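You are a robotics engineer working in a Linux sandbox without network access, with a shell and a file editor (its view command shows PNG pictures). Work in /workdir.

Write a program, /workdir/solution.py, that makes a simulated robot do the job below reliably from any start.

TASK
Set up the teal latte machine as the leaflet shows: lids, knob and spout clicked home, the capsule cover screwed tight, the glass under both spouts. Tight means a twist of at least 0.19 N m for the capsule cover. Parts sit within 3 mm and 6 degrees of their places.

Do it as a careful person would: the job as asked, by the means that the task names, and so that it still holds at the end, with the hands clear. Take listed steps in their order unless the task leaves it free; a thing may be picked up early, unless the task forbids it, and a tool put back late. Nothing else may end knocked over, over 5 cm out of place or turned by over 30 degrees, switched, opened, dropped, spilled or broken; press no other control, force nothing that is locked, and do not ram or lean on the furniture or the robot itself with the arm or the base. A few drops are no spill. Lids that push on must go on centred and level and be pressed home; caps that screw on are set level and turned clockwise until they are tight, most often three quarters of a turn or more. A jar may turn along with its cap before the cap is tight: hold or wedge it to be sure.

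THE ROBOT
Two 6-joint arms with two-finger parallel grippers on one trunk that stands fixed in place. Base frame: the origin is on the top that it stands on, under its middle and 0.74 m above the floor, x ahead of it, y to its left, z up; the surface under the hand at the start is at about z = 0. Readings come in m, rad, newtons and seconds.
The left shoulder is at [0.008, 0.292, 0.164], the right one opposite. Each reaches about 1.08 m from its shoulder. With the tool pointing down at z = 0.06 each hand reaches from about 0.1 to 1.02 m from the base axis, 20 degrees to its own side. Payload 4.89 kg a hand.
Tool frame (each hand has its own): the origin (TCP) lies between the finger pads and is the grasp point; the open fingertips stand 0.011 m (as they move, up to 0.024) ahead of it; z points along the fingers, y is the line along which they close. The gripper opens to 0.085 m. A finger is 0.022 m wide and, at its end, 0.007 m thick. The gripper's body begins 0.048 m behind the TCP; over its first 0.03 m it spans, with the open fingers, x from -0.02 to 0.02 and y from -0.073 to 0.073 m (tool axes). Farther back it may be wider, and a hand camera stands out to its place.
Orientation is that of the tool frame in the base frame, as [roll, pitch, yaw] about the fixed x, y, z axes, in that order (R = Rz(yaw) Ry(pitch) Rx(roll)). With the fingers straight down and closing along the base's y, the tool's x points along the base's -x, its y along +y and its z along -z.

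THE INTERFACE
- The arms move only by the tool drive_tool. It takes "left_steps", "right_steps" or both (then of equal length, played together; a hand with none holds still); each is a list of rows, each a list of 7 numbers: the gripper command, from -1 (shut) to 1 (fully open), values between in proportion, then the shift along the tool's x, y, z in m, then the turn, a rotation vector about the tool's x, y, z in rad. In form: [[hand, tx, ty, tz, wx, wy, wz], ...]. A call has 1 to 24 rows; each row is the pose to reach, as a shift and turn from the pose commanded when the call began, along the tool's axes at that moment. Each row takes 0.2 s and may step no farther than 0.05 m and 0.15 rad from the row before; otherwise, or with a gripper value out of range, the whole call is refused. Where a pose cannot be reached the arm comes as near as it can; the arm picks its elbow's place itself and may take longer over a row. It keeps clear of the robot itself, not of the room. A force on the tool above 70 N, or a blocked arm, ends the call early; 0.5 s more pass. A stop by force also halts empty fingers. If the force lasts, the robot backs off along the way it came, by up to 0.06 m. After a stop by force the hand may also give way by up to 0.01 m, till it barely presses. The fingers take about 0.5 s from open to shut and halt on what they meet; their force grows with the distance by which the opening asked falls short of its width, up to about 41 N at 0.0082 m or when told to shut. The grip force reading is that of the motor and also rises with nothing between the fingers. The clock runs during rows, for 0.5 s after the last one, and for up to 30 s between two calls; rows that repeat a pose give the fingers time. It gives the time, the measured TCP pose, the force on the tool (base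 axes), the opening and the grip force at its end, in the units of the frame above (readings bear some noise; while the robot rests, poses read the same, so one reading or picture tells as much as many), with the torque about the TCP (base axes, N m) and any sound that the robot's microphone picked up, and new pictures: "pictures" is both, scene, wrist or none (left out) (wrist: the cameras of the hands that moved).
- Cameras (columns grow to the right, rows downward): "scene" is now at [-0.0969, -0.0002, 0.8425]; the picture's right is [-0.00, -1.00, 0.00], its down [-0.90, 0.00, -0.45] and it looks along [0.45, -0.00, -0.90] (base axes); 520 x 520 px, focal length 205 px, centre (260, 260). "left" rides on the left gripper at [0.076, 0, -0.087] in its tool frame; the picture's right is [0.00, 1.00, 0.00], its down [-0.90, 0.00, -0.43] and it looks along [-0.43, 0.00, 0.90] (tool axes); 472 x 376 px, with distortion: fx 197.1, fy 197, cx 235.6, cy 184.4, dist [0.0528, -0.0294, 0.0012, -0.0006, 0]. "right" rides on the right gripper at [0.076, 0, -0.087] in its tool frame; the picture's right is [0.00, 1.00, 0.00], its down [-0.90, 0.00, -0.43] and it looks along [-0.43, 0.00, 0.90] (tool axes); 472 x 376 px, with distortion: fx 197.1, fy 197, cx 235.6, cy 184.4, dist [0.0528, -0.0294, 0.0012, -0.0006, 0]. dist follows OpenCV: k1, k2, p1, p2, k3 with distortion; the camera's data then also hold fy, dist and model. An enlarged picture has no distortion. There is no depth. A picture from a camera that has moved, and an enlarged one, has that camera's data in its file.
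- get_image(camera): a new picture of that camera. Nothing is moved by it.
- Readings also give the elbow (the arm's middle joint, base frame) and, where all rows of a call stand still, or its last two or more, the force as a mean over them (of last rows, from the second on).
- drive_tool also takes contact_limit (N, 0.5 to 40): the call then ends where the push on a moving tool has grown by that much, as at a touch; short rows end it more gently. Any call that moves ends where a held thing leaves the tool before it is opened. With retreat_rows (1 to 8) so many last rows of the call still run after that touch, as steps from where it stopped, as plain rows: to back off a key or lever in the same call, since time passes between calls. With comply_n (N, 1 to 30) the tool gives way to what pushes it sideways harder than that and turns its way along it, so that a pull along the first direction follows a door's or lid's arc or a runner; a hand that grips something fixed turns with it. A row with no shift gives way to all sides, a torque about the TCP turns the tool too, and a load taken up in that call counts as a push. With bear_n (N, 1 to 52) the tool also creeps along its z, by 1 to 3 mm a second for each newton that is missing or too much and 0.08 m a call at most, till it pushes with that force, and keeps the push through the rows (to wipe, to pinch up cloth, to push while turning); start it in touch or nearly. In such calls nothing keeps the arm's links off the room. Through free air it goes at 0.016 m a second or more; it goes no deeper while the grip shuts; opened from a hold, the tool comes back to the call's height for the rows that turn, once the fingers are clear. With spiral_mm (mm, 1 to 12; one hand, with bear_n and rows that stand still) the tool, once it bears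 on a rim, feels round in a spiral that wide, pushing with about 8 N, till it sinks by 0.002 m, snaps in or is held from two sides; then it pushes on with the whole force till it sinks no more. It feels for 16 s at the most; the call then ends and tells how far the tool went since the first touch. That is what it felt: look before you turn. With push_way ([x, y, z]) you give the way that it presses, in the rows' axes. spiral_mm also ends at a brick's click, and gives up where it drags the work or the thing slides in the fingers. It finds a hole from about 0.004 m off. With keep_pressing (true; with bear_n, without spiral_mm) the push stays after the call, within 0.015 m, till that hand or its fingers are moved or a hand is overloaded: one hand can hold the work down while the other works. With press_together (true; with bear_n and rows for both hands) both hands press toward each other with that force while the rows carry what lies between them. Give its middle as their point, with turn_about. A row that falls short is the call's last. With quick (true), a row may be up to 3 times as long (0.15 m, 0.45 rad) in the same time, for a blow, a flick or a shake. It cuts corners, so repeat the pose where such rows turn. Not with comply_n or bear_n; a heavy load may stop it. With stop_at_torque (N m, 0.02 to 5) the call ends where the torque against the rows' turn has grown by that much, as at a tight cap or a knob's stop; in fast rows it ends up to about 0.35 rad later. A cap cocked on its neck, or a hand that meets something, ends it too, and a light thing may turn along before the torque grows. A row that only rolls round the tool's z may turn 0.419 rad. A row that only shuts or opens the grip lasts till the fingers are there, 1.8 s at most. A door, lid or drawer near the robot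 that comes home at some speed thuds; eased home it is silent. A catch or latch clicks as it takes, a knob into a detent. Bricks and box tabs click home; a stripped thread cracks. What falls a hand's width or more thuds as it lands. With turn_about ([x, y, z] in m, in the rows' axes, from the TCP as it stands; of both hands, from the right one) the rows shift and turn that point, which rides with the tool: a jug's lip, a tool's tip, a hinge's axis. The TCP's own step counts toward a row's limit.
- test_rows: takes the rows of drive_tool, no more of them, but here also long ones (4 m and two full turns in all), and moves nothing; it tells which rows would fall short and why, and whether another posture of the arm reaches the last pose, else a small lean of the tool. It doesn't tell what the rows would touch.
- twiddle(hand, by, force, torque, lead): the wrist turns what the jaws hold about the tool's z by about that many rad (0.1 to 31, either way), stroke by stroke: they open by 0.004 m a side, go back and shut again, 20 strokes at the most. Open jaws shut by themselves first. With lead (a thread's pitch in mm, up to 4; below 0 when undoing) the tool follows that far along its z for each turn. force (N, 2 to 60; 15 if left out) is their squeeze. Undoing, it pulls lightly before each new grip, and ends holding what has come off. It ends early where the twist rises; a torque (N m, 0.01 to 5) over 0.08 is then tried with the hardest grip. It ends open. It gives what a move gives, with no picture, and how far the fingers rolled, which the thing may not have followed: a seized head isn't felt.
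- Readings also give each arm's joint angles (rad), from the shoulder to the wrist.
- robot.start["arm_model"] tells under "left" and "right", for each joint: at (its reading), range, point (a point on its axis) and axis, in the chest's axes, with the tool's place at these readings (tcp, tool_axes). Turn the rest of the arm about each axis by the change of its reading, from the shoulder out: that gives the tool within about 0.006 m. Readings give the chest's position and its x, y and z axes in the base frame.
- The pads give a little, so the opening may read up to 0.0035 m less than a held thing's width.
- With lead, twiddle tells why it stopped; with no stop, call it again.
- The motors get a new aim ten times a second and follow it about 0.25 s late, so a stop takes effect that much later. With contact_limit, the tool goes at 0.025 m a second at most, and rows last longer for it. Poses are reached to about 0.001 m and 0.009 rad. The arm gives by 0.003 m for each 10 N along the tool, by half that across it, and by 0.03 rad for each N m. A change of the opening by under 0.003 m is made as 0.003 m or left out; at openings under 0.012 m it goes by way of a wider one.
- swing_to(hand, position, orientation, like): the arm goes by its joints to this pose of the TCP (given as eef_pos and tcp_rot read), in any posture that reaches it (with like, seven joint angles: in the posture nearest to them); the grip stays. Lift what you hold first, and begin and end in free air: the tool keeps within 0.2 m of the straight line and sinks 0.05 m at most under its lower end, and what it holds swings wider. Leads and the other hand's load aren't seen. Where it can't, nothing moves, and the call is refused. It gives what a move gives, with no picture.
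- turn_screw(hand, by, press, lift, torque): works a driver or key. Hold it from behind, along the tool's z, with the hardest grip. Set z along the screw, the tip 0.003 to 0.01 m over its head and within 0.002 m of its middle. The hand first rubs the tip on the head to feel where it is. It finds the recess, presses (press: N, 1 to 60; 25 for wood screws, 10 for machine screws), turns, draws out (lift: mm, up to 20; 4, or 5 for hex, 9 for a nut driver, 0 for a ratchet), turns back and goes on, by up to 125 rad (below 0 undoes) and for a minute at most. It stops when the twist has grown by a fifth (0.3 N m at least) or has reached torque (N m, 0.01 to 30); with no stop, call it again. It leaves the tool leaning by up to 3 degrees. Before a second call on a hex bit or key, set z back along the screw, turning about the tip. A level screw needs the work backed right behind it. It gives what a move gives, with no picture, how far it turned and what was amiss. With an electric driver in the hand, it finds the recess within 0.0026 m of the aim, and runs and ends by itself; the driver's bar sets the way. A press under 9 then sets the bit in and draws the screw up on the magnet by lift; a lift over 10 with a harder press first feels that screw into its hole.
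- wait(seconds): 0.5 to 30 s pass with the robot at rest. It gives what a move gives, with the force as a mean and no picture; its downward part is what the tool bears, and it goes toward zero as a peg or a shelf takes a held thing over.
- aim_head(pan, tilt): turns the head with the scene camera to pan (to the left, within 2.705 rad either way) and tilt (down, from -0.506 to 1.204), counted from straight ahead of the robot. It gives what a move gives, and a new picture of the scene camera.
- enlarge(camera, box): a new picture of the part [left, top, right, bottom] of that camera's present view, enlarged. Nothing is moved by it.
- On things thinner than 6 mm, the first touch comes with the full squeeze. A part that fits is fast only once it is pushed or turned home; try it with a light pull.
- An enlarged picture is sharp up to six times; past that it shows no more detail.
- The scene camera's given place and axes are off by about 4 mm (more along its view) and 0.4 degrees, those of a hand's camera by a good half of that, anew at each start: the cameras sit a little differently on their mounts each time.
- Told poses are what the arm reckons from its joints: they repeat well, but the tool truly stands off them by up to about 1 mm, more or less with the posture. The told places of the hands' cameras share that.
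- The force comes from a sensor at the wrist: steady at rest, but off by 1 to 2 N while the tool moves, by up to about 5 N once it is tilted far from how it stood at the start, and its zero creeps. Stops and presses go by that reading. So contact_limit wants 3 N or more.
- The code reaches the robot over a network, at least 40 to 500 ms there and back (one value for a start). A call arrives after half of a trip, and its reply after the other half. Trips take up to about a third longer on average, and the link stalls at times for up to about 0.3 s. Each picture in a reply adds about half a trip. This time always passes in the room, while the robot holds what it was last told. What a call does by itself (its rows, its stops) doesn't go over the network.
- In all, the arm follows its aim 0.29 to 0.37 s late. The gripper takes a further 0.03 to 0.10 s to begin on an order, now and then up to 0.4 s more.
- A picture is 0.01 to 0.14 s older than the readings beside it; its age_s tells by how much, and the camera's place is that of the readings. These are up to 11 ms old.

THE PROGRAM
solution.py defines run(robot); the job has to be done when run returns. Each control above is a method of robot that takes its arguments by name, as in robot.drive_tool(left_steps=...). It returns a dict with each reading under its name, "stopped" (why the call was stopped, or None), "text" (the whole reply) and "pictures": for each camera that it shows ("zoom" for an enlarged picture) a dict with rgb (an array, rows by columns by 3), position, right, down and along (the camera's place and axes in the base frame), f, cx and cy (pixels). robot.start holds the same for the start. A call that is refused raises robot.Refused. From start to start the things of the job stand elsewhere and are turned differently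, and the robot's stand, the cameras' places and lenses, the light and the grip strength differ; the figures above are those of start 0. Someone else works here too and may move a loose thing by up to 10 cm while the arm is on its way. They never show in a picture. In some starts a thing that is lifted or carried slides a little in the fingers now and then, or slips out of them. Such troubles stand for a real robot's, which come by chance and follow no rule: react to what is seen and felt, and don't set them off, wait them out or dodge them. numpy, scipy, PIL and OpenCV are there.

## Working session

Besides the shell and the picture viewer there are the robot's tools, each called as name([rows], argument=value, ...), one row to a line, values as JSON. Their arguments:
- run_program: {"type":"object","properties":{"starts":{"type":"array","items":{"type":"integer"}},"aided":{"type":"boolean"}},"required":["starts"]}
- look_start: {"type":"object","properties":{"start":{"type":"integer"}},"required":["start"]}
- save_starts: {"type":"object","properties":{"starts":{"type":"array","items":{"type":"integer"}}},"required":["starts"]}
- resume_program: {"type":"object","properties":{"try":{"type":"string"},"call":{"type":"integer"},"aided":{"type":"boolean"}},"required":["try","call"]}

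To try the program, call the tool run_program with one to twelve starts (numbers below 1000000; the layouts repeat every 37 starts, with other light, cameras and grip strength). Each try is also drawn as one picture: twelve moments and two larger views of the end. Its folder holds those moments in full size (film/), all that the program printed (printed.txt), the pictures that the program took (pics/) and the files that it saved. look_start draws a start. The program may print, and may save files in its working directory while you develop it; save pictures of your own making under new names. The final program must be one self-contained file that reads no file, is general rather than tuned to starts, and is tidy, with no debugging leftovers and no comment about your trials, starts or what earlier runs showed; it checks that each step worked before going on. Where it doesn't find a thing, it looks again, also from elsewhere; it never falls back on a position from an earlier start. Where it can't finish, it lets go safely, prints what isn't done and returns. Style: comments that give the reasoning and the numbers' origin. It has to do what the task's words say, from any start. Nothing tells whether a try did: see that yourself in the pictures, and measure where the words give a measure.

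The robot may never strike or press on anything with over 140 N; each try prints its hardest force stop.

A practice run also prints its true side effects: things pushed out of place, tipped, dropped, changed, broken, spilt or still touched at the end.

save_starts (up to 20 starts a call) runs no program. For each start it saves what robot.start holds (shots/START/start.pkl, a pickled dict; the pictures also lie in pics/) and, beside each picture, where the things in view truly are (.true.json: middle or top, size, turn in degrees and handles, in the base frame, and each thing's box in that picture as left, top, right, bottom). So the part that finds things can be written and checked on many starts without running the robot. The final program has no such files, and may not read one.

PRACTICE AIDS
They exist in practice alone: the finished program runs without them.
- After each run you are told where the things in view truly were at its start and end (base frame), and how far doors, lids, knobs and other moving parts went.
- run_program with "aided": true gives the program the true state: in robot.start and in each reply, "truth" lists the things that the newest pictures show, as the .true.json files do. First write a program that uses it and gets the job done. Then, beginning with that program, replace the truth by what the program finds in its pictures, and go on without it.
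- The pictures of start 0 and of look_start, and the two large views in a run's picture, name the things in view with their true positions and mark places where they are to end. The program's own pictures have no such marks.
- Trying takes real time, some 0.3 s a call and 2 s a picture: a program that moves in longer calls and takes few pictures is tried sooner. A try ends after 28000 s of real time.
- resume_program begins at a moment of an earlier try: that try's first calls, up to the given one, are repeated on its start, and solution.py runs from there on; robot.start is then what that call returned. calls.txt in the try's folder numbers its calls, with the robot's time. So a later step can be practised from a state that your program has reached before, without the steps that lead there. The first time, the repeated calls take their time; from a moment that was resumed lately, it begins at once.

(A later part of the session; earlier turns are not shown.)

```bash
cd /workdir && sed -n 226,313p src/c_kit.py; sed -n 183,300p src/h_plan.py; cat dev/t50.py; ls dev | tr '\n' ' '
```

```text
TANK = Part('water tank', vessel_shape(42.5, 140), math.pi, ('clear',),
            grips(54, 108) + by_the_wall(140), MACHINE, (-91, 20, 13), 15)
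TANK_LID = Part('tank lid',
                Shape().body(43, 27.5, 2, [(6, 1), (7, 0), (11, 0), (12, 1)], edges='outline')
                .body(21.5, 6, 2.5, [(12, 0), (24.5, 0), (26, 1.5)], edges='outline')
                .box(39.3, 23.7, 0, 6, edges='outline'),
                math.pi, ('grey',), grips(12, 13.5) + grips(43, 13.5, (90,), cost=1.5), TANK, (0, 0, 134), 6, catch=2)
# The low grips fetch it out from under the collar round an arm's foot.
CAPSULE = Part('capsule',
               Shape().drum(18.3, [(0, 0), (1, 0)], edges='outline')
               .drum(14.7, [(1, 0), (23, 2.6), (26, 4.2)], edges='outline').ring(10.5, 26),
               0, ('purple',), grips(26.5, 10) + grips(27, 3, tilts=(45, -45, -60), cost=3), MACHINE, (3, 25.2, 175), 8)
COVER = Part('capsule cover',
             Shape().drum(27.5, [(0, 0), (32, 0), (34, 2.1)], edges='outline').ring(25.4, 34)
             .body(21.2, 5, 2, [(34, 0), (45, 0), (46, 1)], edges='outline'),
             math.pi, ('grey',), grips(55, 12, tilts=(0, 20, -20)), MACHINE, (3, 25.2, 175), 8, catch=3.3,
             round_=True)
CONTAINER = Part('milk container', vessel_shape(37.5, 95), math.pi, ('clear',),
                 grips(54, 63) + grips(75, 63, (90,), cost=2), MACHINE, (95, -45, 13), 15)
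FROTHING_LID = Part('frothing lid', frothing_lid_shape(), 2 * math.pi, ('cream',),
                    grips(55, 9, (0, 180)) + grips(76, 9, (90, 270), cost=2), CONTAINER, (0, 0, 89), 6, catch=2)
TUBE = Part('suction tube',
            Shape().drum(4.3, [(0, 0), (111, 0)], edges='outline')
            .drum(8.05, [(111, 0), (125, 0)]).ring(2, 125, tone=-1),
            0, ('grey', 'cream'), grips(16, 112.5), FROTHING_LID, (14, 4, -81), 111)
KNOB = Part('froth knob',
            Shape().drum(14, [(0, 0), (20, 0), (22, 2)], edges='outline').ring(12, 22).ring(9, 0, face=-1),
            0, ('brown',), grips(28, 4), TUBE, (0, 0, 111), 14, catch=2)
SPOUT = Part('milk spout',
             Shape().drum(4.3, [(0, 0), (12, 0)], edges='outline')
             .drum(7.9, [(12, 0), (28.2, 0), (30, 1.8)], edges='outline').ring(6.1, 30)
             .rod(4, (0, 0, 20.5), (-46, 0, 17), edges='outline').rod(4, (-46, 0, 17), (-53, 0, 4), edges='outline'),
             2 * math.pi, ('grey',), grips(16, 14.5, (0, 180)), FROTHING_LID, (-26, -13, 18), 12, catch=2)
GLASS = Part('glass',
             Shape(clear=True).drum(27.75, [(0, 5.4), (76.3, 0)], edges='outline')
             .ring(27.75, 76.3, tone=1).ring(24.7, 76.3, tone=-1).ring(19.8, 6.5, tone=1),
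             0, ('clear',), grips(52.5, 42, (0,), (-70, -60, -52, -45, -38, 45, 55, 0), best_tilt=-60),
             GRID, (0, -1, 14), 0)
# The leaflet's order.
PARTS = [TRAY, GRID, TANK, TANK_LID, CAPSULE, COVER, CONTAINER, FROTHING_LID, TUBE, KNOB, SPOUT, GLASS]

# The attitudes follow from the shapes. The grid and the tank lid don't stay on their edges: let go
# at 75 degrees, they tip over onto their feet.
FLAT_SIDES = [(90, 0, 0), (0, 90, 0), (180, 0, 0)]
TRAY.may_fall(FLAT_SIDES, slanted(56, 12, (90,)) + slanted(74, 12))
GRID.may_fall([(75, 0, 0), (180, 0, 0)], slanted(56, 4.5, (90,), (135,)) + slanted(56, 3, (90,), (120,))
              + slanted(56, 9, (90,), (180,)) + slanted(74, 9, tilts=(180,)))
TANK.may_fall(FLAT_SIDES, slanted(54, 115, tilts=(45, 90)) + slanted(54, 25, tilts=(135, 180)))
TANK_LID.may_fall([(75, 0, 0), (0, 75, 0), (147, 0, 0)], slanted(55, 9, tilts=(120, 135, 180))
                  + slanted(78.6, -3, (90,), (130,)) + slanted(78.6, 1, (90,), (180,)))
CAPSULE.may_fall([(0, 105.7, 0), (0, 180, 0)],
                 slanted(26.5, 15, tilts=(45, 60, 75)) + slanted(36.6, 9, tilts=(135, 150, 180)))
COVER.may_fall([(0, 90, spin) for spin in (0, 45, 90, 135)] + [(0, 150, 90), (0, 180, 0)],
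               slanted(55, 18) + endwise(46, (0, 23), 3))
CONTAINER.may_fall(FLAT_SIDES, slanted(54, 70, tilts=(45, 90)) + slanted(75, 70, (90,), (45, 90))
                   + slanted(54, 25, tilts=(135, 180)))
FROTHING_LID.may_fall(FLAT_SIDES + [(-90, 0, 0), (0, -90, 0)], slanted(55, 18, (0, 180)) + slanted(76, 18, (90, 270)))
TUBE.may_fall([(0, 88.1, 0)], slanted(16, 118.4, tilts=(60,), up=-2) + slanted(16, 117, tilts=(90,))
              + [grip for height in (30, 60, 90) for grip in slanted(8.6, height, tilts=(90,))])
KNOB.may_fall([(0, 90, 0), (0, 180, 0)], slanted(28, 11) + endwise(22, (0, 11), 3))
# From its head the spout is brought onto its side, by way of a stand with the arm up from which it rolls over.
SPOUT.may_fall([(90, 0, 4.3), (-90, 0, -4.3), (0, 98, 0), (0, 192, 0)],
               by_the_nozzle() + slanted(15.8, 21, tilts=(45, 140, 180)) + endwise(30, (0, 15), 5, (0, 25, -25))
               + endwise(8, (-27, 18.5), 4.5, (0, 25, -25)))
GLASS.may_fall([(0, 86, 0), (0, 180, 0)], slanted(52.5, 50, tilts=(45, 90)) + slanted(48, 24, tilts=(135, 180))
               + endwise(76, (0, 38), 3))

# The tube and the spout are stuck in a wooden block, at these places; the spout sags in its hole.
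BLOCK = Thing('drying block', Shape().box(40, 20, 0, 36, (22.5, 0)).box(22.5, 20, 0, 26, (-40, 0)), colours=('brown',))
IN_BLOCK = {TUBE: shift(.0465, 0, .006), SPOUT: shift(-.0023, 0, .024) @ turn(y=-3 * DEG)}
TUBE.rests = SPOUT.rests = []

# The leaflet (A3) leans back by 28 degrees. Where it stands at first tells where its riser, the bench's
# walls and the pendant lamp are, and from where on the bench belongs to the neighbouring job.
LEAFLET = Thing('leaflet', Shape().box(210, 1, 0, 303, frame=shift(0, -.094, .103) @ turn(x=-28.3 * DEG)),
                colours=('grey', 'cream'))
LEAFLET.rests = [(np.eye(4), (-120 * DEG, -60 * DEG))]
ROOM = Thing('room', Shape().box(220, 103, 0, 98, (0, -3), edges=None)
             .box(100, 900, 0, 1500, (-710, 0), edges=None).box(1500, 100, 0, 1500, (0, 195), edges=None)
             .box(300, 60, 0, 75, (740, -200), edges=None).box(300, 120, 0, 380, (880, 0), edges=None)
             .box(200, 400, 0, 200, (990, -300), edges=None)
             .drum(320, [(725, 0), (1400, 0)], (285, -630), edges=None, hides=False))

# In the base frame: the bench's top, and the mast of the scene camera.
BENCH = Thing('bench', Shape().box(2000, 2000, -100, 0, edges=None, hides=False))
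MAST = Thing('mast', Shape().drum(51, [(0, 0), (45, 0)], edges=None).drum(44, [(45, 0), (88, 0)], edges=None)
             .box(92, 28, 88, 108, (-17, 0), edges=None).rod(21, (-2, 0, 105), (-100, 0, 515), edges=None)
             .rod(45, (-100, 0, 500), (-130, 0, 900), edges=None, hides=False))
    def spots(self, part, here, rest):
        """Poses in which a part may wait on the bench in this rest, the roomiest and those nearest to 'here' first."""
        if part in IN_BLOCK and not fallen(rest):
            # It can't stand, but in a hole. In its own, with its arm swung past the knob, the spout has most room.
            for yaw in (140, 133, 147) if part is SPOUT and part.host in self.seated else ():
                yield raised(self.seat_of(part), part.catch) @ turn(z=yaw * DEG)
            for yaw in range(0, 360, 45) if BLOCK in self.places else ():
                yield self.places[BLOCK] @ shift(*IN_BLOCK[part][:3, 3]) @ turn(z=yaw * DEG)
            return
        radius = np.hypot(*apply(rest, part.shape.hull)[:, :2].T).max()
        points = np.array([(x, y, .01) for x in np.arange(.1, .53, .02) for y in np.arange(-.44, .47, .02)])
        room = clearance(points, without(self.places, part, BENCH)) - radius
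        for hand in self.hands:
            # The shoulder sweeps 0.22 m round the arm's foot.
            room = np.minimum(room, np.hypot(*(points - hand.foot)[:, :2].T) - .2 - radius / 2)
        # The lane in front of the bay stays free for the tray, the grid and the glass.
        machine = self.places.get(MACHINE, np.eye(4))
        u, v = apply(inv(machine), points)[:, :2].T
        room = np.minimum(room, np.maximum(np.abs(u) - .06, -v - .17) - radius)
        away = np.hypot(*(points - here[:3, 3])[:, :2].T)
        merit = np.minimum(room, .07) - .04 * away
        yaws = (0, 90, 45, -45, 180, -90, 135, -135)[:8 if fallen(rest) else 4 if len(part.turns) < 3 else 1]
        for _ in range(8):
            best = points[merit.argmax()]
            if room[merit.argmax()] < .015:
                return
            for yaw in yaws:
                yield standing(*best[:2], yaw_of(machine) + yaw * DEG) @ rest
            merit[np.hypot(*(points - best)[:, :2].T) < .07] = -1

    def aside(self, part, helps, rest=np.eye(4)):
        """A plan that sets a loose part down on a free spot where it helps; or None."""
        takes = self.takes(part, self.places)
        # The spot decides which grips can serve, so those that have failed before are tried last.
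        for failed in sorted({self.failures[pair] for pair in takes}):
            pairs = [pair for pair in takes if self.failures[pair] == failed]
            for spot in self.spots(part, self.places[part], rest):
                if self.puts(part, spot, self.places, pairs) and helps({**self.places, part: spot}):
                    if plan := self.plan(part, spot):
                        return plan
        return None

    def parking(self, hand):
        """A pose on the bench at which this hand can set down what it holds; or None."""
        part, held = hand.load[0], (hand, Grip(inv(hand.load[1]), hand.width, 0, 0))
        # If it fits none of its rests, it is let down as it hangs from upright fingers.
        hanging = turn(y=math.pi) @ hand.load[1]
        hanging = raised(hanging, max(-part.shape.heights(hanging)[0], fingertip(hand.width)))
        for rest in [np.eye(4), *(rest for rest, _ in part.falls), hanging]:
            for spot in self.spots(part, hand.load_pose, rest):
                for _, spin, _ in self.puts(part, spot, self.places, [held]).values():
                    if self.route(hand, hand.solve(hand.carrying_to(self.way_in(part, spot @ spin)[0]))[0]) is not None:
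                        return spot @ spin
        return None

    def reaches(self, part, goal, places):
        """Whether one grip serves both to take a part and to bring it to a goal."""
        return bool(self.puts(part, goal, places, self.takes(part, places)))

    def supposing(self, places):
        supposed = copy.copy(self)
        supposed.places = places
        return supposed

    def righting(self, part, twice=True):
        """A plan that turns a fallen part towards its feet, or else lays it where that can be done; or None."""
        def onward(places):
            return self.supposing(places).plan(part) or self.supposing(places).righting(part, False)

        lean = lean_of(self.places[part])
        for rest in sorted([np.eye(4)] + [rest for rest, _ in part.falls], key=lean_of):
            if lean_of(rest) < lean - .1:
                plan = self.aside(part, bool, rest)
            else:
                plan = twice and lean_of(rest) < max(lean, 90 * DEG) + .1 and self.aside(part, onward, rest)
            if plan:
                return plan
        return None

    def detour(self, part):
        """A plan for a move to a free spot that brings this part nearer to its seat; or None.

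        The part itself may wait there, turned for a better grip, or what stands in its way.
        """
        goal = self.seat_of(part)

        def direct(places):
            return self.reaches(part, goal, places)

        def by_a_spot(places):
            return bool(self.takes(part, places)
                        and self.puts(part, goal, places, list(itertools.product(self.hands, part.grips))))

        movable = not fallen(self.places[part]) and part not in IN_BLOCK and by_a_spot(self.places)
        if fallen(self.places[part]):
            plan = self.righting(part)
        else:
            plan = movable and self.aside(part, lambda places: self.supposing(places).plan(part))
        if plan:
            return plan
        # What is in the way shows when the loose parts are put back, the farthest first, on a bare bench.
        loose = self.loose(without(self.places, part))
        places, blocking = without(self.places, *loose), []
        works = direct if direct(places) else by_a_spot
        ends = np.array([self.places[part][:2, 3], goal[:2, 3]])
        nearest = sorted(loose, key=lambda other: np.hypot(*(ends - loose[other][:2, 3]).T).min())
        for other in nearest[::-1] if works(places) else ():
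            if works({**places, other: loose[other]}):
                places[other] = loose[other]
            else:
                blocking.insert(0, other)
        # If those are hemmed in themselves, their neighbours go first.
        for other in blocking + [other for other in nearest[:4] if blocking and other not in blocking]:
            if plan := self.aside(other, lambda after: works({**places, other: after[other]})):
                return plan
        # Else it is at least brought to where there are more ways to take it.
        ways = len(self.takes(part, self.places))
        return self.aside(part, lambda after: len(self.takes(part, after)) > ways + 1) if movable else None
__name__='x'
exec(open('/workdir/dev/t2.py').read())
def drop(j,part,rest,r):
    a,b=j.places[part][:2,3],j.places[MACHINE][:2,3]
    for _ in range(1000):
        xy=a+(b-a)*r.uniform(0,1)+r.normal(0,.04,2)
        T=standing(*xy,r.uniform(0,6.28))@rest
        if clearance(apply(T,part.shape.hull),without(j.places,part,BENCH)).min()>.004 and xy[0]>.1: return T
names=sys.argv[2].split(','); N=int(sys.argv[1])
for part in PARTS:
  if not any(n in part.name for n in names): continue
  for k,(rest,_) in enumerate(part.falls):
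    res=[]
    if round(lean_of(rest)/DEG) in (75,98) or (len(sys.argv)>3 and lean_of(rest)<2): continue
    for seed in range(N):
        r=np.random.default_rng(seed*100+k); i=(seed*5+k)%12
        j=Job(Fake(0)); j.places.update(true_places(layout(i).values()))
        if part not in j.places: j.places[part]=standing(.3,.3,0)
        for q in PARTS[:PARTS.index(part)]: j.places[q]=j.places[q.host]@q.seat; j.seated.append(q)
        for h in j.hands: h.joints=j.rests(h)[0]
        j.places[part]=T0=drop(j,part,rest,r); j.dropped.add(part); t=time.time(); notes=[]
        gap=clearance(apply(T0,part.shape.hull),without(j.places,part,BENCH)).min()
        for _ in range(7):
            p=j.plan(part) or j.detour(part)
            if not p: notes.append('NONE'); break
            G=goal_of(j,p); j.other(p.hand).joints=p.rest; p.hand.joints=p.hand.solve(backed(G@p.tool))[0]; j.places[p.part]={75:standing(*G[:2,3],yaw_of(G)),98:standing(*G[:2,3],yaw_of(G)+r.uniform(0,6))@SPOUT.falls[r.integers(2)][0]}.get(round(lean_of(G)/DEG),G)
            if p.spot is None: notes.append('seat'); break
            notes.append(f'{lean_of(G)/DEG:.0f}' if p.part is part else p.part.name)
        else: notes.append('LOOP')
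        res.append(f"{'>'.join(notes)}({gap*1e3:.0f}mm {time.time()-t:.0f}s)")
    print(f'{part.name:14s} fall {k} lean {lean_of(rest)/DEG:.0f}:',*res,flush=True)
aided.py c1.py cases.py cases1.py cases2.py e1.py e2.py e3.py e4.py heap.py jolt.py log.py m1.py m2.py m3.py m4.py m5.py m6.py mast2.py mastlook.py mkatt.py names.py only_survey.py res24.py routes.py s1.py s2.py s3.py sabo.py slips.py t1.py t10.py t100.py t101.py t102.py t103.py t104.py t105.py t106.py t107.py t108.py t109.py t11.py t110.py t111.py t112.py t113.py t114.py t12.py t120.py t13.py t14.py t15.py t16.py t17.py t18.py t19.py t2.py t20.py t21.py t22.py t23.py t24.py t25.py t26.py t27.py t28.py t29.py t3.py t30.py t31.py t32.py t33.py t34.py t35.py t36.py t4.py t40.py t41.py t5.py t50.py t51.py t52.py t53.py t54.py t55.py t56.py t57.py t58.py t59.py t6.py t60.py t61.py t7.py t70.py t71.py t72.py t73.py t74.py t75.py t76.py t77.py t78.py t79.py t8.py t80.py t81.py t82.py t83.py t84.py t85.py t86.py t87.py t88.py t89.py t9.py t90.py t91.py t92.py t93.py t94.py t95.py two.py u1.py u10.py u11.py u2.py u3.py u4.py u5.py u6.py u7.py u8.py u9.py v1.py v2.py v3.py v4.py v5.py v6.py v7.py v8.py v9.py w1.py w2.py w3.py w4.py w5.py w6.py w7.py w8.py w9.py xlib.py z1.py z2.py 
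```

```bash
cd /workdir && grep -n "slipped" runs/051_start1166/trace.txt; sed -n '/slipped/,$p' runs/051_start1166/trace.txt | grep -v review | cut -c1-200 | head -150; cat dev/sabo.py; cat dev/cases2.py | head -70
```

```text
130:>>> Trouble: the water tank has slipped out of the fingers.
>>> Trouble: the water tank has slipped out of the fingers.
#168 t=350 == back_off
#170 t=350 == lose milk container 
    #176 identify water tank -> 0.30 water tank [155.41 -71.43  27.  ] lean 90 vs truth [ 71.41 -25.43  27.  ] 76.3
    #177 identify milk container -> 0.46 milk container [  99.11 -134.21    0.  ] lean 0 vs truth [ 0.11 -1.21  0.  ] -0.0
    #178 identify milk container -> 0.45 milk container [  99.09 -134.27    0.  ] lean 0 vs truth [ 0.09 -1.27  0.  ] -0.1
#180 t=367 == tiles
    #186 search 6 rests, 7 views, 12.7 s
        0.53 water tank [ 77.17 -37.07  42.5 ] lean 90 vs truth [-7.83  8.93 42.5 ] -30.6
        0.45 water tank [ 122.48 -238.37   42.5 ] lean 90 vs truth [  37.48 -192.37   42.5 ] -33.2
        0.45 water tank [ 69.96 -37.18  42.5 ] lean 90 vs truth [-15.04   8.82  42.5 ] -27.4
        0.41 water tank [  93.92 -101.02   42.5 ] lean 90 vs truth [  8.92 -55.02  42.5 ] -33.5
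        0.40 water tank [  82.97 -117.74  140.  ] lean 180 vs truth [ -2.03 -71.74 140.  ] -30.6
        0.39 water tank [ 107.84 -170.71   42.5 ] lean 90 vs truth [  22.84 -124.71   42.5 ] -30.8
        0.39 water tank [  83.25 -119.88    0.  ] lean 0 vs truth [ -1.75 -73.88   0.  ] -30.8
        0.39 water tank [ 214.28 -113.69   42.5 ] lean 90 vs truth [129.28 -67.69  42.5 ] 59.6
        0.38 water tank [ 15.27 -95.09  27.  ] lean 90 vs truth [-69.73 -49.09  27.  ] -16.6
        0.38 water tank [ 209.32 -110.56   27.  ] lean 90 vs truth [124.32 -64.56  27.  ] -30.4
        0.38 water tank [ 97.85 -36.52 140.  ] lean 180 vs truth [ 12.85   9.48 140.  ] -76.9
        0.36 water tank [ 90.44 -49.48 140.  ] lean 180 vs truth [  5.44  -3.48 140.  ] 73.2
        0.36 water tank [ 135.4  -129.93   27.  ] lean 90 vs truth [ 50.4  -83.93  27.  ] -30.5
        0.33 water tank [ 83.94 -53.43   0.  ] lean 0 vs truth [-1.06 -7.43  0.  ] 72.2
        0.32 water tank [ 74.36 -45.28  27.  ] lean 90 vs truth [-10.64   0.72  27.  ] 56.6
        0.32 water tank [ 216.91 -111.37   27.  ] lean 90 vs truth [131.91 -65.37  27.  ] -31.7
#186 t=367 == go_and_see right water tank  
    #189 identify water tank -> 0.42 water tank [143.3  -36.48  42.5 ] lean 90 vs truth [58.3   9.52 42.5 ] 68.7
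#189 t=390 == go_and_see right water tank    
#192 t=401 == go_and_see right water tank    
#194 t=405 == go_and_see right water tank    
    #197 rummage water tank 3 views at [143.3  -36.48  42.5 ] -> 0.17 lean 33 off [-61.55 -46.64   6.58] true tilt 75 42 s
    #198 identify water tank -> 0.35 water tank [153.79 -25.12  42.5 ] lean 90 vs truth [68.79 20.88 42.5 ] 74.5
#198 t=412 == go_and_see right water tank  
    #200 identify water tank -> 0.29 water tank [ 15.28 -75.27  42.5 ] lean 90 vs truth [-69.72 -29.27  42.5 ] 61.8
    #201 identify water tank -> 0.24 water tank [ 97.85 -53.63 140.  ] lean 180 vs truth [ 12.85  -7.63 140.  ] 69.4
#201 t=452 == go_and_see left water tank    
#204 t=466 == go_and_see left water tank    
#206 t=470 == go_and_see left water tank    
    #208 rummage water tank 3 views at [356.76  34.15  27.58] -> 0.17 lean 1 off [272.75  78.58  37.85] true tilt 75 40 s
#208 t=475 == go_and_see left water tank    
#210 t=509 == go_and_see left water tank    
#212 t=513 == go_and_see left water tank    
    #214 rummage water tank 3 views at [446.45  41.55  27.47] -> 0.17 lean 4 off [359.13  88.24  33.42] true tilt 75 39 s
#214 t=519 == go_and_see right water tank    
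#217 t=555 == go_and_see right water tank    
#219 t=559 == go_and_see right water tank    
    #221 rummage water tank 3 views at [ 372.39 -155.21   27.63] -> 0.00 lean 0 off [ 285.48 -109.18   31.63] true tilt 75 41 s
#221 t=564 == go_and_see right water tank    
#223 t=598 == go_and_see right water tank    
#225 t=602 == go_and_see right water tank    
    #227 rummage water tank 3 views at [ 462.09 -147.8    27.52] -> 0.21 lean 1 off [373.93 -93.48  43.78] true tilt 75 39 s
#227 t=608 == go_and_see right water tank    
#229 t=641 == go_and_see right water tank    
#231 t=646 == go_and_see right water tank    
    #234 rummage water tank 3 views at [364.58 -60.53  27.61] -> 0.33 lean 97 off [277.48 -60.25 -10.35] true tilt 76 36 s
#234 t=654 == go_and_see right patch  
    #237 search 6 rests, 1 views, 4.4 s
        0.49 water tank [  74.03 -107.5    27.  ] lean 90 vs truth [-13.97 -61.5   27.  ] 60.6
        0.46 water tank [ 116.53 -241.27   27.  ] lean 90 vs truth [  28.53 -195.27   27.  ] 63.8
        0.45 water tank [136.83 -26.95  27.  ] lean 90 vs truth [48.83 19.05 27.  ] -19.6
        0.45 water tank [ 109.57 -242.83   27.  ] lean 90 vs truth [  21.57 -196.83   27.  ] 60.7
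        0.41 water tank [146.24 -46.36  42.5 ] lean 90 vs truth [58.24 -0.36 42.5 ] 70.0
        0.40 water tank [102.48 -59.23 140.  ] lean 180 vs truth [ 14.48 -13.23 140.  ] 70.4
        0.38 water tank [ 123.   -236.33   42.5 ] lean 90 vs truth [  35.   -190.33   42.5 ] -29.6
        0.36 water tank [141.13 -41.83  42.5 ] lean 90 vs truth [53.13  4.17 42.5 ] 70.4
        0.36 water tank [131.27 -75.98  42.5 ] lean 90 vs truth [ 43.27 -29.98  42.5 ] -19.3
        0.36 water tank [72.72 51.19 42.5 ] lean 90 vs truth [-15.28  97.19  42.5 ] -19.3
        0.34 water tank [  9.36 -84.93  27.  ] lean 90 vs truth [-78.64 -38.93  27.  ] -19.6
    #238 identify water tank -> 0.41 water tank [104.74 -57.77 140.  ] lean 180 vs truth [ 16.74 -11.77 140.  ] 70.2
#238 t=694 == go_and_see right water tank  
    #240 identify water tank -> 0.38 water tank [146.85 -34.99  42.5 ] lean 90 vs truth [58.85 11.01 42.5 ] 69.2
    #241 identify water tank -> 0.37 water tank [152.46 -32.55  42.5 ] lean 90 vs truth [64.46 13.45 42.5 ] 69.5
#241 t=704 == go_and_see right water tank  
    #243 identify water tank -> 0.35 water tank [149.6  -31.71  42.5 ] lean 90 vs truth [61.6  14.29 42.5 ] 70.3
#243 t=712 == go_and_see right water tank  
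    #245 identify water tank -> 0.34 water tank [132.39 -75.02  42.5 ] lean 90 vs truth [ 44.39 -29.02  42.5 ] -18.9
#245 t=718 == go_and_see right water tank  
    #247 identify water tank -> 0.30 water tank [132.89 -71.03  42.5 ] lean 90 vs truth [ 44.89 -25.03  42.5 ] -19.2
#247 t=724 == go_and_see right water tank    
#250 t=736 == go_and_see right water tank    
#252 t=741 == go_and_see right water tank    
    #255 rummage water tank 3 views at [131.27 -75.98  42.5 ] -> 0.41 lean 82 off [-0.88 -2.66 -4.15] true tilt 76 34 s
    #256 identify water tank -> 0.41 water tank [141.7   -7.67  42.5 ] lean 90 vs truth [53.7  38.33 42.5 ] 79.6
#256 t=749 == go_and_see right water tank  
    #259 identify water tank -> 0.25 water tank [156.35 -30.55  42.5 ] lean 90 vs truth [67.35 15.45 42.5 ] 70.5
#259 t=790 == go_and_see right patch  
    #261 search 6 rests, 1 views, 4.2 s
        0.43 water tank [ 75.87 -35.99  42.5 ] lean 90 vs truth [-13.13  10.01  42.5 ] -28.7
        0.43 water tank [ 112.75 -171.05   42.5 ] lean 90 vs truth [  23.75 -125.05   42.5 ] -28.7
        0.38 water tank [ 106.21 -171.38   42.5 ] lean 90 vs truth [  17.21 -125.38   42.5 ] -37.1
        0.35 water tank [ 56.04 -66.39  27.  ] lean 90 vs truth [-32.96 -20.39  27.  ] -18.8
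        0.32 water tank [  95.48 -146.44   27.  ] lean 90 vs truth [   6.48 -100.44   27.  ] -18.7
#261 t=798 == go_and_see right patch  
    #263 search 6 rests, 1 views, 0.1 s
#263 t=805 == go_and_see right patch  
    #265 search 6 rests, 1 views, 2.4 s
        0.42 water tank [ 121.98 -122.79   27.  ] lean 90 vs truth [ 32.98 -76.79  27.  ] -30.3
        0.42 water tank [ 55.68 -37.17  27.  ] lean 90 vs truth [-33.32   8.83  27.  ] 62.1
        0.38 water tank [ 71.15 -34.68  42.5 ] lean 90 vs truth [-17.85  11.32  42.5 ] -28.2
        0.37 water tank [ 109.16 -169.57   42.5 ] lean 90 vs truth [  20.16 -123.57   42.5 ] -28.5
        0.36 water tank [-114.27 -181.27   27.  ] lean 90 vs truth [-203.27 -135.27   27.  ] -29.5
        0.31 water tank [  59.28 -180.05   42.5 ] lean 90 vs truth [ -29.72 -134.05   42.5 ] -36.2
#265 t=812 == go_and_see right water tank  
    #267 identify water tank -> 0.32 water tank [ -55.43 -122.69   27.  ] lean 90 vs truth [-144.43  -76.69   27.  ] 46.2
#267 t=820 == go_and_see left patch  
    #270 search 6 rests, 1 views, 3.5 s
        0.40 water tank [135.79 -48.58  27.  ] lean 90 vs truth [46.79 -1.58 27.  ] -9.5
        0.39 water tank [149.94 -20.7   42.5 ] lean 90 vs truth [60.94 26.3  42.5 ] 81.0
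        0.38 water tank [159.51 -32.43  27.  ] lean 90 vs truth [70.51 14.57 27.  ] -9.3
        0.38 water tank [ 73.29 -40.74  27.  ] lean 90 vs truth [-15.71   6.26  27.  ] 48.6
        0.36 water tank [71.81  1.27 27.  ] lean 90 vs truth [-17.19  48.27  27.  ] 48.7
#270 t=834 == go_and_see right patch  
    #274 search 6 rests, 1 views, 0.1 s
#274 t=851 == go_and_see left patch  
    #278 search 6 rests, 1 views, 0.1 s
#278 t=865 == go_and_see right patch  
    #281 search 6 rests, 1 views, 0.3 s
        0.33 water tank [ 107.25 -311.77  140.  ] lean 180 vs truth [  16.25 -264.77  140.  ] -49.5
#281 t=876 == go_and_see right patch  
    #283 search 6 rests, 1 views, 0.1 s
#283 t=881 == go_and_see right patch  
    #285 search 6 rests, 1 views, 0.1 s
#285 t=887 == go_and_see left patch  
    #288 search 6 rests, 1 views, 0.7 s
#288 t=897 == go_and_see left patch  
    #291 search 6 rests, 1 views, 0.1 s
#291 t=906 == go_and_see right patch  
    #294 search 6 rests, 1 views, 0.1 s
#294 t=914 == go_and_see left patch  
    #297 search 6 rests, 1 views, 0.7 s
#297 t=924 == go_and_see left patch  
    #299 search 6 rests, 1 views, 0.4 s
#299 t=930 == go_and_see left patch  
#299 t=930 == go_and_see right patch  
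    #300 search 6 rests, 0 views, 0.0 s
#300 t=934 == go_and_see left patch  
    #302 search 6 rests, 1 views, 0.1 s
#302 t=938 == go_and_see left patch  
    #304 search 6 rests, 1 views, 0.1 s
>>> Trouble: the water tank is nowhere to be seen.
#304 t=941 == back_off
#313 t=941 == lose milk container 
#314 t=941 == go_and_see right milk container  
    #318 identify milk container -> 0.52 milk container [ 101.56 -139.1     0.  ] lean 0 vs truth [ 0.56 -1.1   0.  ] -0.2
#321 t=968 == tiles
    #327 search 6 rests, 7 views, 9.8 s
        0.52 water tank [  92.97 -103.27   42.5 ] lean 90 vs truth [ -1.03 -56.27  42.5 ] -24.9
        0.48 water tank [ 89.46 -92.64  42.5 ] lean 90 vs truth [ -4.54 -45.64  42.5 ] -24.6
        0.47 water tank [ 130.86 -237.84   42.5 ] lean 90 vs truth [  36.86 -190.84   42.5 ] -24.9
        0.46 water tank [ 78.49 -38.58  42.5 ] lean 90 vs truth [-15.51   8.42  42.5 ] -28.3
        0.42 water tank [  83.52 -126.02    0.  ] lean 0 vs truth [-10.48 -79.02   0.  ] -21.4
LAYOUT_M={0: [0.373, -0.061], 1: [0.397, -0.015], 2: [0.357, 0.035], 3: [0.373, 0.084], 4: [0.345, 0.083], 5: [0.407, 0.072], 6: [0.395, 0.083], 7: [0.385, 0.027], 8: [0.306, -0.015], 9: [0.421, -0.066], 10: [0.351, -0.01], 11: [0.406, 0.102]}

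def _layout():
    c=DEV['truth']['teal latte machine']['centre'][:2]
    return min(LAYOUT_M,key=lambda i:norm(np.subtract(LAYOUT_M[i],c)))
def _spill(job,hand,tilt):
    part=hand.load[0]; trace(f"#{DEV['n']} == SPILL {part.name} {tilt}")
    for spot in itertools.islice(job.spots(part,hand.load_pose,part.falls[0][0]),0,None,8):
        tools=[]
        for z in (.06,.09,.12,.16):
            for yaw in range(0,360,30):
                for s in (1,-1):
                    T=tool_at((*spot[:2,3],z),yaw*DEG,s*min(tilt,130)*DEG,hand.width); q=hand.solve(T)[0]
                    if np.isfinite(q).all() and job.space(hand).gaps(q,.085,hand.load)[0]>.012: tools.append((z*30+np.abs(q-hand.joints).sum()*.3-lean_of(T@hand.load[1]),q))
        for _,q in sorted(tools,key=lambda t:t[0])[:12]:
            if job.route(hand,q) is not None:
                job.gets_to(hand,[q])
                job.robot.drive_tool(**{hand.side+'_steps':[[1,0,0,0,0,0,0]]*5})
                job.drive(hand,[hand.pose]*3)
                return
    trace('no way to spill')
_take=Job.take
def _take_and_spill(self,plan):
    _take(self,plan)
    tilt=DEV['spill'].pop(plan.part,None)
    if tilt: _spill(self,plan.hand,tilt)
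Job.take=_take_and_spill
def _rest(part,att):
    p=copy.copy(part); p.falls=[]; Part.may_fall(p,[att],[]); return p.falls[0][0]
def _lay_plan(job,part,att):
    old=part.grips; part.grips=old+part.fallen_grips+(grips(43,13.5,(90,),(60,-60,68,-68))+grips(55,6.5,(0,),(60,-60,68,-68)) if part is TANK_LID else [])
    try: return job.aside(part,bool,_rest(part,att))
    finally: part.grips=old
def _lay(job,part,atts):
    for att in atts:
        job.survey(part); trace(f"#{DEV['n']} == LAY {part.name} {att}")
        plan=_lay_plan(job,part,att)
        if not plan and fallen(job.places[part]):
            plan=next(filter(None,(job.aside(part,lambda places:(s:=copy.copy(job),setattr(s,'places',places),_lay_plan(s,part,att))[2],r) for r,_ in part.falls if abs(lean_of(r)-lean_of(job.places[part]))<.1)),None)
            if plan: job.take(plan); job.hand_on(plan,0); job.survey(part); plan=_lay_plan(job,part,att)
        if not plan: print('cannot lay',part.name,att); return
        job.take(plan); job.hand_on(plan,0)
    job.hunches=[]; job.dropped.add(part); job.lose(part,standing(*plan.spot[:2,3]+(.04,.03),0)); job.retire(*job.hands)
    job.call('get_image',camera='scene'); t=[t for n,t in DEV['truth'].items() if TRUE_NAMES.get(n) is part][0]
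    print('LAID',part.name,t['centre'],t.get('tilt'))
def _run(robot):
    order,DEV['spill']=CASES.get(_layout(),(PARTS,{})); DEV['spill']=dict(DEV['spill'])
    job=Job(robot)
    for part in order:
        if part.host is MACHINE or part.host in job.seated:
            try:
                if isinstance(DEV['spill'].get(part),list):
                    try: _lay(job,part,DEV['spill'].pop(part))
                    except Trouble as trouble: print('while laying:',trouble); job.wind_up()
                job.install(part)
            except Trouble as trouble:
                print(f'Giving up: {trouble}.'); job.wind_up()
            except Exception:
                trace(traceback.format_exc()); builtins.print(traceback.format_exc()[-500:]); job.wind_up()
    job.wind_up()
    print('Not fitted:',[part.name for part in order if part not in job.seated])
MILK=[CONTAINER,FROTHING_LID,TUBE,KNOB,SPOUT]
CASES={i:(MILK,{SPOUT:60} if i%2 else {}) for i in range(12)}
_ins=Job.insert
def _off_insert(self,hand,part,goal):
    if part is SPOUT and not _layout()%2:
        trace('OFFSET'); goal=goal@turn(z=(6 if _layout()%4 else -8)*DEG)
    return _ins(self,hand,part,goal)
Job.insert=_off_insert
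_wrap('straighten',True)
_st=Job.straighten
def _st2(self,plan):
    DEV['all']=True
    try: _st(self,plan)
    finally: DEV['all']=False
Job.straighten=_st2
```

```bash
cd /workdir && cat src/e_find.py; sed -n '/^def vessel_shape/,/^$/p' src/c_kit.py
```

```text
# ---------------------------------------------------------- finding things

# The job's share of the bench, in cells of 1 cm.
CELLS = np.array([(x, y, 0) for x in np.arange(-.03, .7, .01) for y in np.arange(-.54, .63, .01)])
# Hues as log(red / green) and log(blue / green), less those of the bench's top in the same
# picture. That takes out the light and the camera's colour cast.
HUES = [('bench', 0, 0), ('clear', .03, .06), ('grey', .15, .12), ('cream', .19, .02), ('teal', -.3, .15),
        ('teal', -.1, .16), ('brown', .36, -.23), ('brown', .58, -.45), ('purple', .6, .85)]
# A shape that lies right has 0.6 to 0.9 of its edges met, one that lies wrong less than half.
SEEN = .5
# The merit of a right guess is 0.5 to 0.8; a wrong one gets near that only on another thing, which that then claims.
FOUND = .45
# How far a first guess may be off: shift (m) and turn (rad) in level axes, the camera's own errors included.
GUESSED = np.array([5, 5, 1.5, .3, .3, 4]) * MM_DEG
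# The same, as a rule and at the worst, by a camera whose mount is known: on the bench, and stuck in a hole or a seat.
ON_BENCH = np.array([[4, 4, .7, .15, .15, 3], [6, 6, .3, 0, 0, 5]]) * MM_DEG
STUCK = np.array([[3, 3, .7, 1.5, 1.5, 3], [3, 3, .7, 2.5, 2.5, 5]]) * MM_DEG
# Leaning on something, by a guess that is made in steps of 12 degrees.
HEAPED = np.array([[3, 3, 3, 3, 3, 3], [4, 4, 5, 6, 6, 4]]) * MM_DEG
# Just let go in its seat. Between the pads, with y from one to the other; a round head may also roll there.
LET_GO = np.array([[2, 2, 1.5, 1.5, 1.5, 2], [4, 4, 3, 4, 4, 4]]) * MM_DEG
IN_HAND = np.array([[.4, .6, .5, .4, .3, .5], [4, .6, 5, .6, 5, .6]]) * MM_DEG
BY_ITS_HEAD = np.array([[.4, .6, .5, .4, .3, .5], [4, .6, 5, 2, 3, 4]]) * MM_DEG
# Closing in on a seat: the whole machine, and then the host with its play.
AS_A_WHOLE = np.array([1.5, 1.5, .7, .15, .15, .7]) * MM_DEG
WITH_PLAY = np.array([[1, 1, .4, .1, .1, .7], [2, 2, .5, .2, .2, 1.2]]) * MM_DEG
# The grid after a jolt: in its tray, or with one side 6 mm up on the tray's rim.
JOLTED = np.array([[2, 2, 1.5, 2.5, 2.5, 2], [5, 5, 3, 5, 5, 6]]) * MM_DEG


def without(places, *things):
    return {thing: pose for thing, pose in places.items() if thing not in things}


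def at(image, pixels):
    return image[np.rint(pixels[:, 1]).astype(int), np.rint(pixels[:, 0]).astype(int)]


class Search:
    """One view, made ready for trying a thing at many places: its hues, and its edges where nothing known shows."""

    def __init__(self, view):
        # The tolerances below, which count in pixels, suit at most 0.9 of them to the millimetre.
        sight = np.r_[(view.size / 2 - view.centre) / view.f, 1]
        scale = view.f * max(-sight @ view.pose[2, :3], .3) / view.pose[2, 3]
        self.view = view = view.shrunk(min(1., 900 / scale))
        self.cells = CELLS[clearance(CELLS + 3 * MM * UP, without(view.places, BENCH)) > 8 * MM]
        self.open = self.unexplained()
        hues = view.tints(1.2, 8)[..., 1:]
        bare = at(hues, self.showing(0)[1])
        bare = bare[::1 + len(bare) // 400]
        # The bench's top has one hue all over, so that is the commonest.
        alike = np.linalg.norm(bare[:, None] - bare, axis=2) < .03
        bench = np.median(bare[alike[alike.sum(1).argmax()]], 0) if len(bare) else 0
        self.hue = self.open * np.argmin([((hues - bench - np.float32(hue[1:])) ** 2).sum(2) for hue in HUES], 0)
        view.crests[:, ~self.open] = UNSEEN

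    def unexplained(self):
        """The pixels that show neither the robot nor a thing that is known."""
        view = self.view
        columns, rows = view.size // 4
        grid = (np.dstack(np.meshgrid(range(columns), range(rows))).reshape(-1, 2) + .5) * view.size / (columns, rows)
        rays = np.c_[(grid - view.centre) / view.f, np.ones(len(grid))]
        depths = view.pose[2, 3] / np.maximum(-rays @ view.pose[2, :3], .2)
        free = np.uint8(~view.hidden(rays * depths[:, None])).reshape(rows, columns)
        free = cv2.resize(free, tuple(view.size), interpolation=cv2.INTER_NEAREST) > 0
        free[[0, -1]] = free[:, [0, -1]] = False
        return free

    def showing(self, height):
        """The points at this height over the free cells that show in the view, with their pixels and depths."""
        points = self.cells + height * UP
        in_camera = apply(inv(self.view.pose), points)
        pixels = self.view.pixels(in_camera)
        keep = self.view.inside(pixels) & (in_camera[:, 2] > .05)
        keep[keep] = at(self.open, pixels[keep])
        return points[keep], pixels[keep], in_camera[keep, 2]

    def blobs(self, colours, height, radius, fill):
        """The points at this height where a patch of about this radius has these colours, the likeliest first.

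        A thin thing fills only so much of the patch.
        """
        points, pixels, depths = self.showing(height)
        sums = cv2.integral(np.uint8(np.isin(self.hue, [k for k, hue in enumerate(HUES) if hue[0] in colours])))

        def share(reach):
            half = np.maximum(reach * self.view.f / depths, 1.5)[:, None]
            low, high = (np.clip(np.rint(pixels + side * half), 0, self.view.size) for side in (-1, 1))
            a, b, c, d = (at(sums, np.c_[x[:, 0], y[:, 1]]) for x in (low, high) for y in (low, high))
            return (a - b - c + d) / (high - low).prod(1)

        # A wall has the colour all round, a part only in the middle.
        merits = share(.45 * radius) + share(.8 * radius) - 1.5 * share(2 * radius)
        for _ in range(6):
            if merits.max(initial=0) < .3 * fill:
                return
            best = points[merits.argmax()]
            yield best
            merits[np.linalg.norm(points - best, axis=1) < max(.8 * radius, .025)] = 0

    def guesses(self, thing, rest, yaws, spot=None, reach=.02):
        """(share of its edges that are roughly met, pose) for a thing that rests in this way, the best first.

        It is tried within reach of this spot, or else of wherever its colours show.
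        """
        hull = apply(rest, thing.shape.hull)
        middle = (hull.min(0) + hull.max(0)) / 2
        radius = np.hypot(*(hull - middle)[:, :2].T).max()
        fill = min(1., .8 * cv2.contourArea(cv2.convexHull(np.float32(hull[:, :2] / radius))))
        step, reach = max(2.5 * MM, radius / 40, reach / 18), max(reach, .5 * radius)
        steps = np.arange(-reach, reach + MM, step)
        camera, out = inv(self.view.pose), []
        offsets = np.array([(x, y, 0) for x in steps for y in steps])
        # The capsule's underside is of grey foil.
        colours = thing.colours + ('grey',) * (thing is CAPSULE and fallen(rest))
        for blob in self.blobs(colours, middle[2], radius, fill) if spot is None else [spot]:
            best = 0, None
            for yaw in np.arange(yaws[0], yaws[1] + 1e-3, min(2.2 * step / radius, 20 * DEG)):
                pose = standing(*blob[:2], yaw) @ shift(-middle[0], -middle[1]) @ rest
                _, points, normals, weight = self.view.facing(thing.shape, camera @ pose)
                some = np.s_[::1 + len(points) // 80]
                shifted = points[some] + offsets[:, None] @ camera[:3, :3].T
                met = self.view.roughly_met(shifted, normals[some], weight[some])
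                best = max(best, (met.max(), shift(*offsets[met.argmax()]) @ pose), key=lambda guess: guess[0])
            out.append(best)
        return sorted(out, key=lambda guess: -guess[0])


def middle_of(thing, pose):
    """A level frame in the middle of a thing."""
    return shift(*apply(pose, thing.shape.hull).mean(0))


def kept_level(thing, pose, found):
    """The pose, slid and turned over what it stands on as far as it was found to be."""
    before, after = middle_of(thing, pose), middle_of(thing, found)
    return standing(*after[:2, 3], yaw_of(found @ inv(pose)), before[2, 3]) @ inv(before) @ pose


def judge(views, thing, pose):
    """A thing's pose by the best of these views, the share of its edges that they meet, and how much they show.

    The last is 1 for each sharp view of the whole thing.
    """
    shares = np.array([visible(view, thing.shape, pose) for view in views])
    # A view is sharp with 0.8 pixels to the millimetre, or with 40 across the thing.
    scales = np.array([view.f / norm(view.pose[:3, 3] - pose[:3, 3]) for view in views])
    weights = shares ** 2 * np.minimum(1, scales * max(1 / 800, thing.radius / 60))
    best = [k for k in np.argsort(-weights)[:3] if shares[k] > .4]
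    if not best:
        return pose, 0., 0.
    reaches = max(7, 60 * thing.radius), 5, 3, 2, 1.2
    fits = [refit(views[k], thing.shape, pose, GUESSED, reaches, middle_of(thing, pose)) for k in best]
    met = np.average([met for _, met in fits], weights=weights[best])
    return kept_level(thing, pose, fits[0][0]), met, weights[best].sum()


def merit(met, shown):
    """The share of a thing's edges that are met, drawn towards chance where little of it shows."""
    return (met * shown + UNSEEN * .2) / (shown + .2)


def candidates(rests, views):
    """(merit, thing, pose) for all that looks like a thing in one of its rests, the best first."""
    guesses, judged = [], []
    for search in map(Search, views):
        for thing, rest, yaws in rests:
            guesses += [(rough, thing, pose) for rough, pose in search.guesses(thing, rest, yaws)[:3] if rough > .3]
    for _, thing, pose in sorted(guesses, key=lambda guess: -guess[0]):
        if not any(other is thing and alike(thing, pose, found) for _, other, found in judged):
            found, met, shown = judge(views, thing, pose)
            judged.append((merit(met, shown), thing, found))
    return sorted(judged, key=lambda candidate: -candidate[0])


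def find_leaflet(view, pose):
    """The leaflet's pose by a view of the scene camera; this pose, if it doesn't show."""
    view.places = without(view.places, LEAFLET, ROOM)
    fits = [(pose, SEEN), judge([view], LEAFLET, pose)]
    # Its panels repeat every 84 mm and have a printed frame: a fit that lies on those meets up to 0.93 of the edges.
    if fits[1][1] < .94:
        guesses = [pose] + [guess for *_, guess in candidates([(LEAFLET, *LEAFLET.rests[0])], [view])[:2]]
        fits += [judge([view], LEAFLET, guess @ shift(.084 * step, back))
                 for guess in guesses for step in range(-2, 3) for back in (-.015, 0, .015)]
    return max(fits, key=lambda result: result[1] - .3 * norm(result[0][:3, 3] - pose[:3, 3]))[0]


def locate(view, thing, pose):
    """A thing's pose by a sharp view, from a guess up to 12 mm off, and the share of its edges met."""
    if not lies_flat(thing, pose):
        return seek(view, thing.shape, pose, STUCK, middle_of(thing, pose))
    found, met = seek(view, thing.shape, pose, ON_BENCH, middle_of(thing, pose))
    return kept_level(thing, pose, found), met


def identify(view, rests, hunch):
    """(merit, thing, pose) for the thing, in one of its rests, that best explains a sharp view of a hunch's place."""
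    def fitted(guesses):
        fits = [(thing, *locate(view, thing, pose)) for thing, pose in guesses]
        return [(merit(met, visible(view, thing.shape, pose) ** 2), thing, pose, met)
                for thing, pose, met in fits if vacant(thing, pose, view.places)]

    def evidence(rival):
        """The edges that are met beyond what a wrong attitude meets. Most things that fall stay upright."""
        _, thing, pose, met = rival
        return view.edges(thing.shape, inv(view.pose) @ pose)[4].sum() * (met - .35) * (1 if fallen(pose) else 1.15)

    search, spot = Search(view), middle_of(*hunch)[:3, 3]
    guesses = sorted(((rough, thing, pose) for thing, rest, yaws in rests
                      for rough, pose in search.guesses(thing, rest, yaws, spot)), key=lambda guess: -guess[0])
    rivals = fitted([hunch] + [guess[1:] for guess in guesses[:5]])
    _, best, *_ = max(rivals, key=lambda rival: rival[0], default=(0, None))
    # The share of edges that are met would favour an attitude that shows nothing but an outline.
    rivals += fitted([(thing, pose) for _, thing, pose in guesses[5:] if thing is best])
    worth, thing, pose = max((rival for rival in rivals if rival[1] is best), key=evidence, default=(0, *hunch))[:3]
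    return worth, thing, floor_first(view, thing, pose) if thing in (TANK, CONTAINER) else pose


def heaps(part):
    """The rests of a part that lies on the machine's base, 28 mm up, or that leans on something."""
    for rest, _ in part.rests + part.falls:
        yield raised(rest, .028)
        for lean, axis in itertools.product((12, -12, 24, -24, 36, -36), np.eye(3)[:2]):
            pose = turn(*axis * lean * DEG) @ rest
            yield raised(pose, -part.shape.heights(pose)[0])


def rummage(views, part, hunch):
    """(merit, pose) for a fallen part within 60 mm of this pose, even if something holds it off the bench.

    With so many attitudes to choose from, one picture always offers a wrong one that fits. Several have to agree.
    """
    def gap(pose):
        return clearance(apply(pose, part.shape.samples[::4, :3]), without(views[0].places, BENCH)).min()

    def agreed(pose, ray):
        about = middle_of(part, pose)
        terms = [(view, part.shape, lambda x, seen=inv(view.pose) @ about: seen @ nudge(x) @ inv(about) @ pose)
                 for view in views]
        # How far off it lies along its first line of sight is the least certain.
        x, met = max((fit(terms, HEAPED[1], (6, 4, 3, 2, 1.2, .8, .8), np.r_[ray * depth, 0, 0, 0])
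                      for depth in (-.012, 0, .012)), key=lambda result: result[1])
        pose = about @ nudge(x) @ inv(about) @ pose
        return merit(met, sum(visible(view, part.shape, pose) ** 2 for view in views) / 2), pose

    found = [agreed(hunch, UP)]
    for view in views[:2]:
        bare = copy.copy(view)
        bare.places = {}
        search, spot = Search(bare), middle_of(part, hunch)[:3, 3]
        guesses = [guess for rest in heaps(part) for guess in search.guesses(part, rest, (0, 2 * math.pi), spot, .06)]
        touching = [guess for guess in guesses if abs(gap(guess[1])) < .011]
        for _, pose in sorted(touching, key=lambda guess: -guess[0])[:6]:
            pose, _ = seek(view, part.shape, pose, HEAPED, middle_of(part, pose), 0)
            found.append(agreed(pose, unit(pose[:3, 3] - view.pose[:3, 3])))
    possible = [(worth, pose) for worth, pose in found if gap(pose) > -6 * MM and part.shape.heights(pose)[0] > -4 * MM]
    worth, pose = max(possible, key=lambda result: result[0] - .05 * fallen(result[1]), default=(0, hunch))
    return worth, floor_first(views[0], part, pose) if part in (TANK, CONTAINER) else pose


def floor_first(view, vessel, pose):
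    """A vessel's pose, turned end for end if it lies and its floor shows at the other end.

    Both ends have the same outline, but the floor darkens the last 4 mm of the upper wall, by 2 to 20 %.
    Seen aslant, that band is up to 7 mm wide.
    """
    up, half = np.rint(pose[2, :2]), vessel.shape.blocks[0][1][:2]
    wall = [[(*(up + side * up[::-1]) * half, z) for side in np.linspace(-.7, .7, 40)] for z in np.arange(2.5, 9) * MM]

    def band(pose):
        pixels = np.float32(view.project(apply(pose, wall)))
        light = cv2.remap(view.tints(.8, 8), pixels, None, cv2.INTER_LINEAR)[..., 0]
        return np.median(light[2:] - light[:-2], axis=1).max()

    other = pose @ shift(z=vessel.height) @ turn(*up * math.pi)
    return other if norm(up) == 1 and band(other) > band(pose) + .015 else pose


def alike(thing, a, b):
    step = inv(a) @ b
    return norm(step[:3, 3]) < 5 * MM and lean_of(step) < .2 and abs(wrap(yaw_of(step), thing.period or 1e-9)) < .1


def on_bench(thing, pose):
    return thing.shape.heights(pose)[0] < 3.5 * MM


def lies_flat(thing, pose):
    """Whether a thing rests on the bench alone, in one of its own attitudes."""
    return on_bench(thing, pose) and any(norm(pose[2, :3] - rest[2, :3]) < .06 for rest, _ in thing.rests + thing.falls)


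def fallen(pose):
    return lean_of(pose) > 45 * DEG


def vacant(thing, pose, places):
    """Whether none of these things stands on the bench where this one would."""
    if ROOM in places and thing in PARTS:
        # The riser's place is known only to 10 mm.
        riser = blocks_of({ROOM: places[ROOM]})[0]
        if block_gaps(middle_of(thing, pose)[:3, 3], *riser) < -10 * MM:
            return False
    points = np.vstack([thing.shape.hull, [frame[:3, 3] for frame, _ in thing.shape.blocks]])
    others = {other: there for other, there in without(places, BENCH, ROOM).items() if on_bench(other, there)}
    # A thin thing can't reach deep into another one, so those are compared by their footprints.
    own, *prints = [cv2.convexHull(np.float32(apply(there, other.shape.hull)[:, :2] / MM))
                    for other, there in [(thing, pose), *without(others, MACHINE, MAST).items()]]
    shared = any(cv2.intersectConvexConvex(own, other)[0] > .4 * min(map(cv2.contourArea, (own, other)))
                 for other in prints)
    return not on_bench(thing, pose) or not shared and clearance(apply(pose, points), others).min() > -3 * MM
def vessel_shape(half, height):
    """A clear box with walls of 2.5 mm, whose rim is lighter than its surroundings."""
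    shape = Shape(clear=True).body(half, 27, 4, [(0, 0), (height, 0)], edges='outline')
    return shape.mark(half, 27, 4, height, tone=1).mark(half - 2.5, 24.5, 2, height, tone=-1)
```

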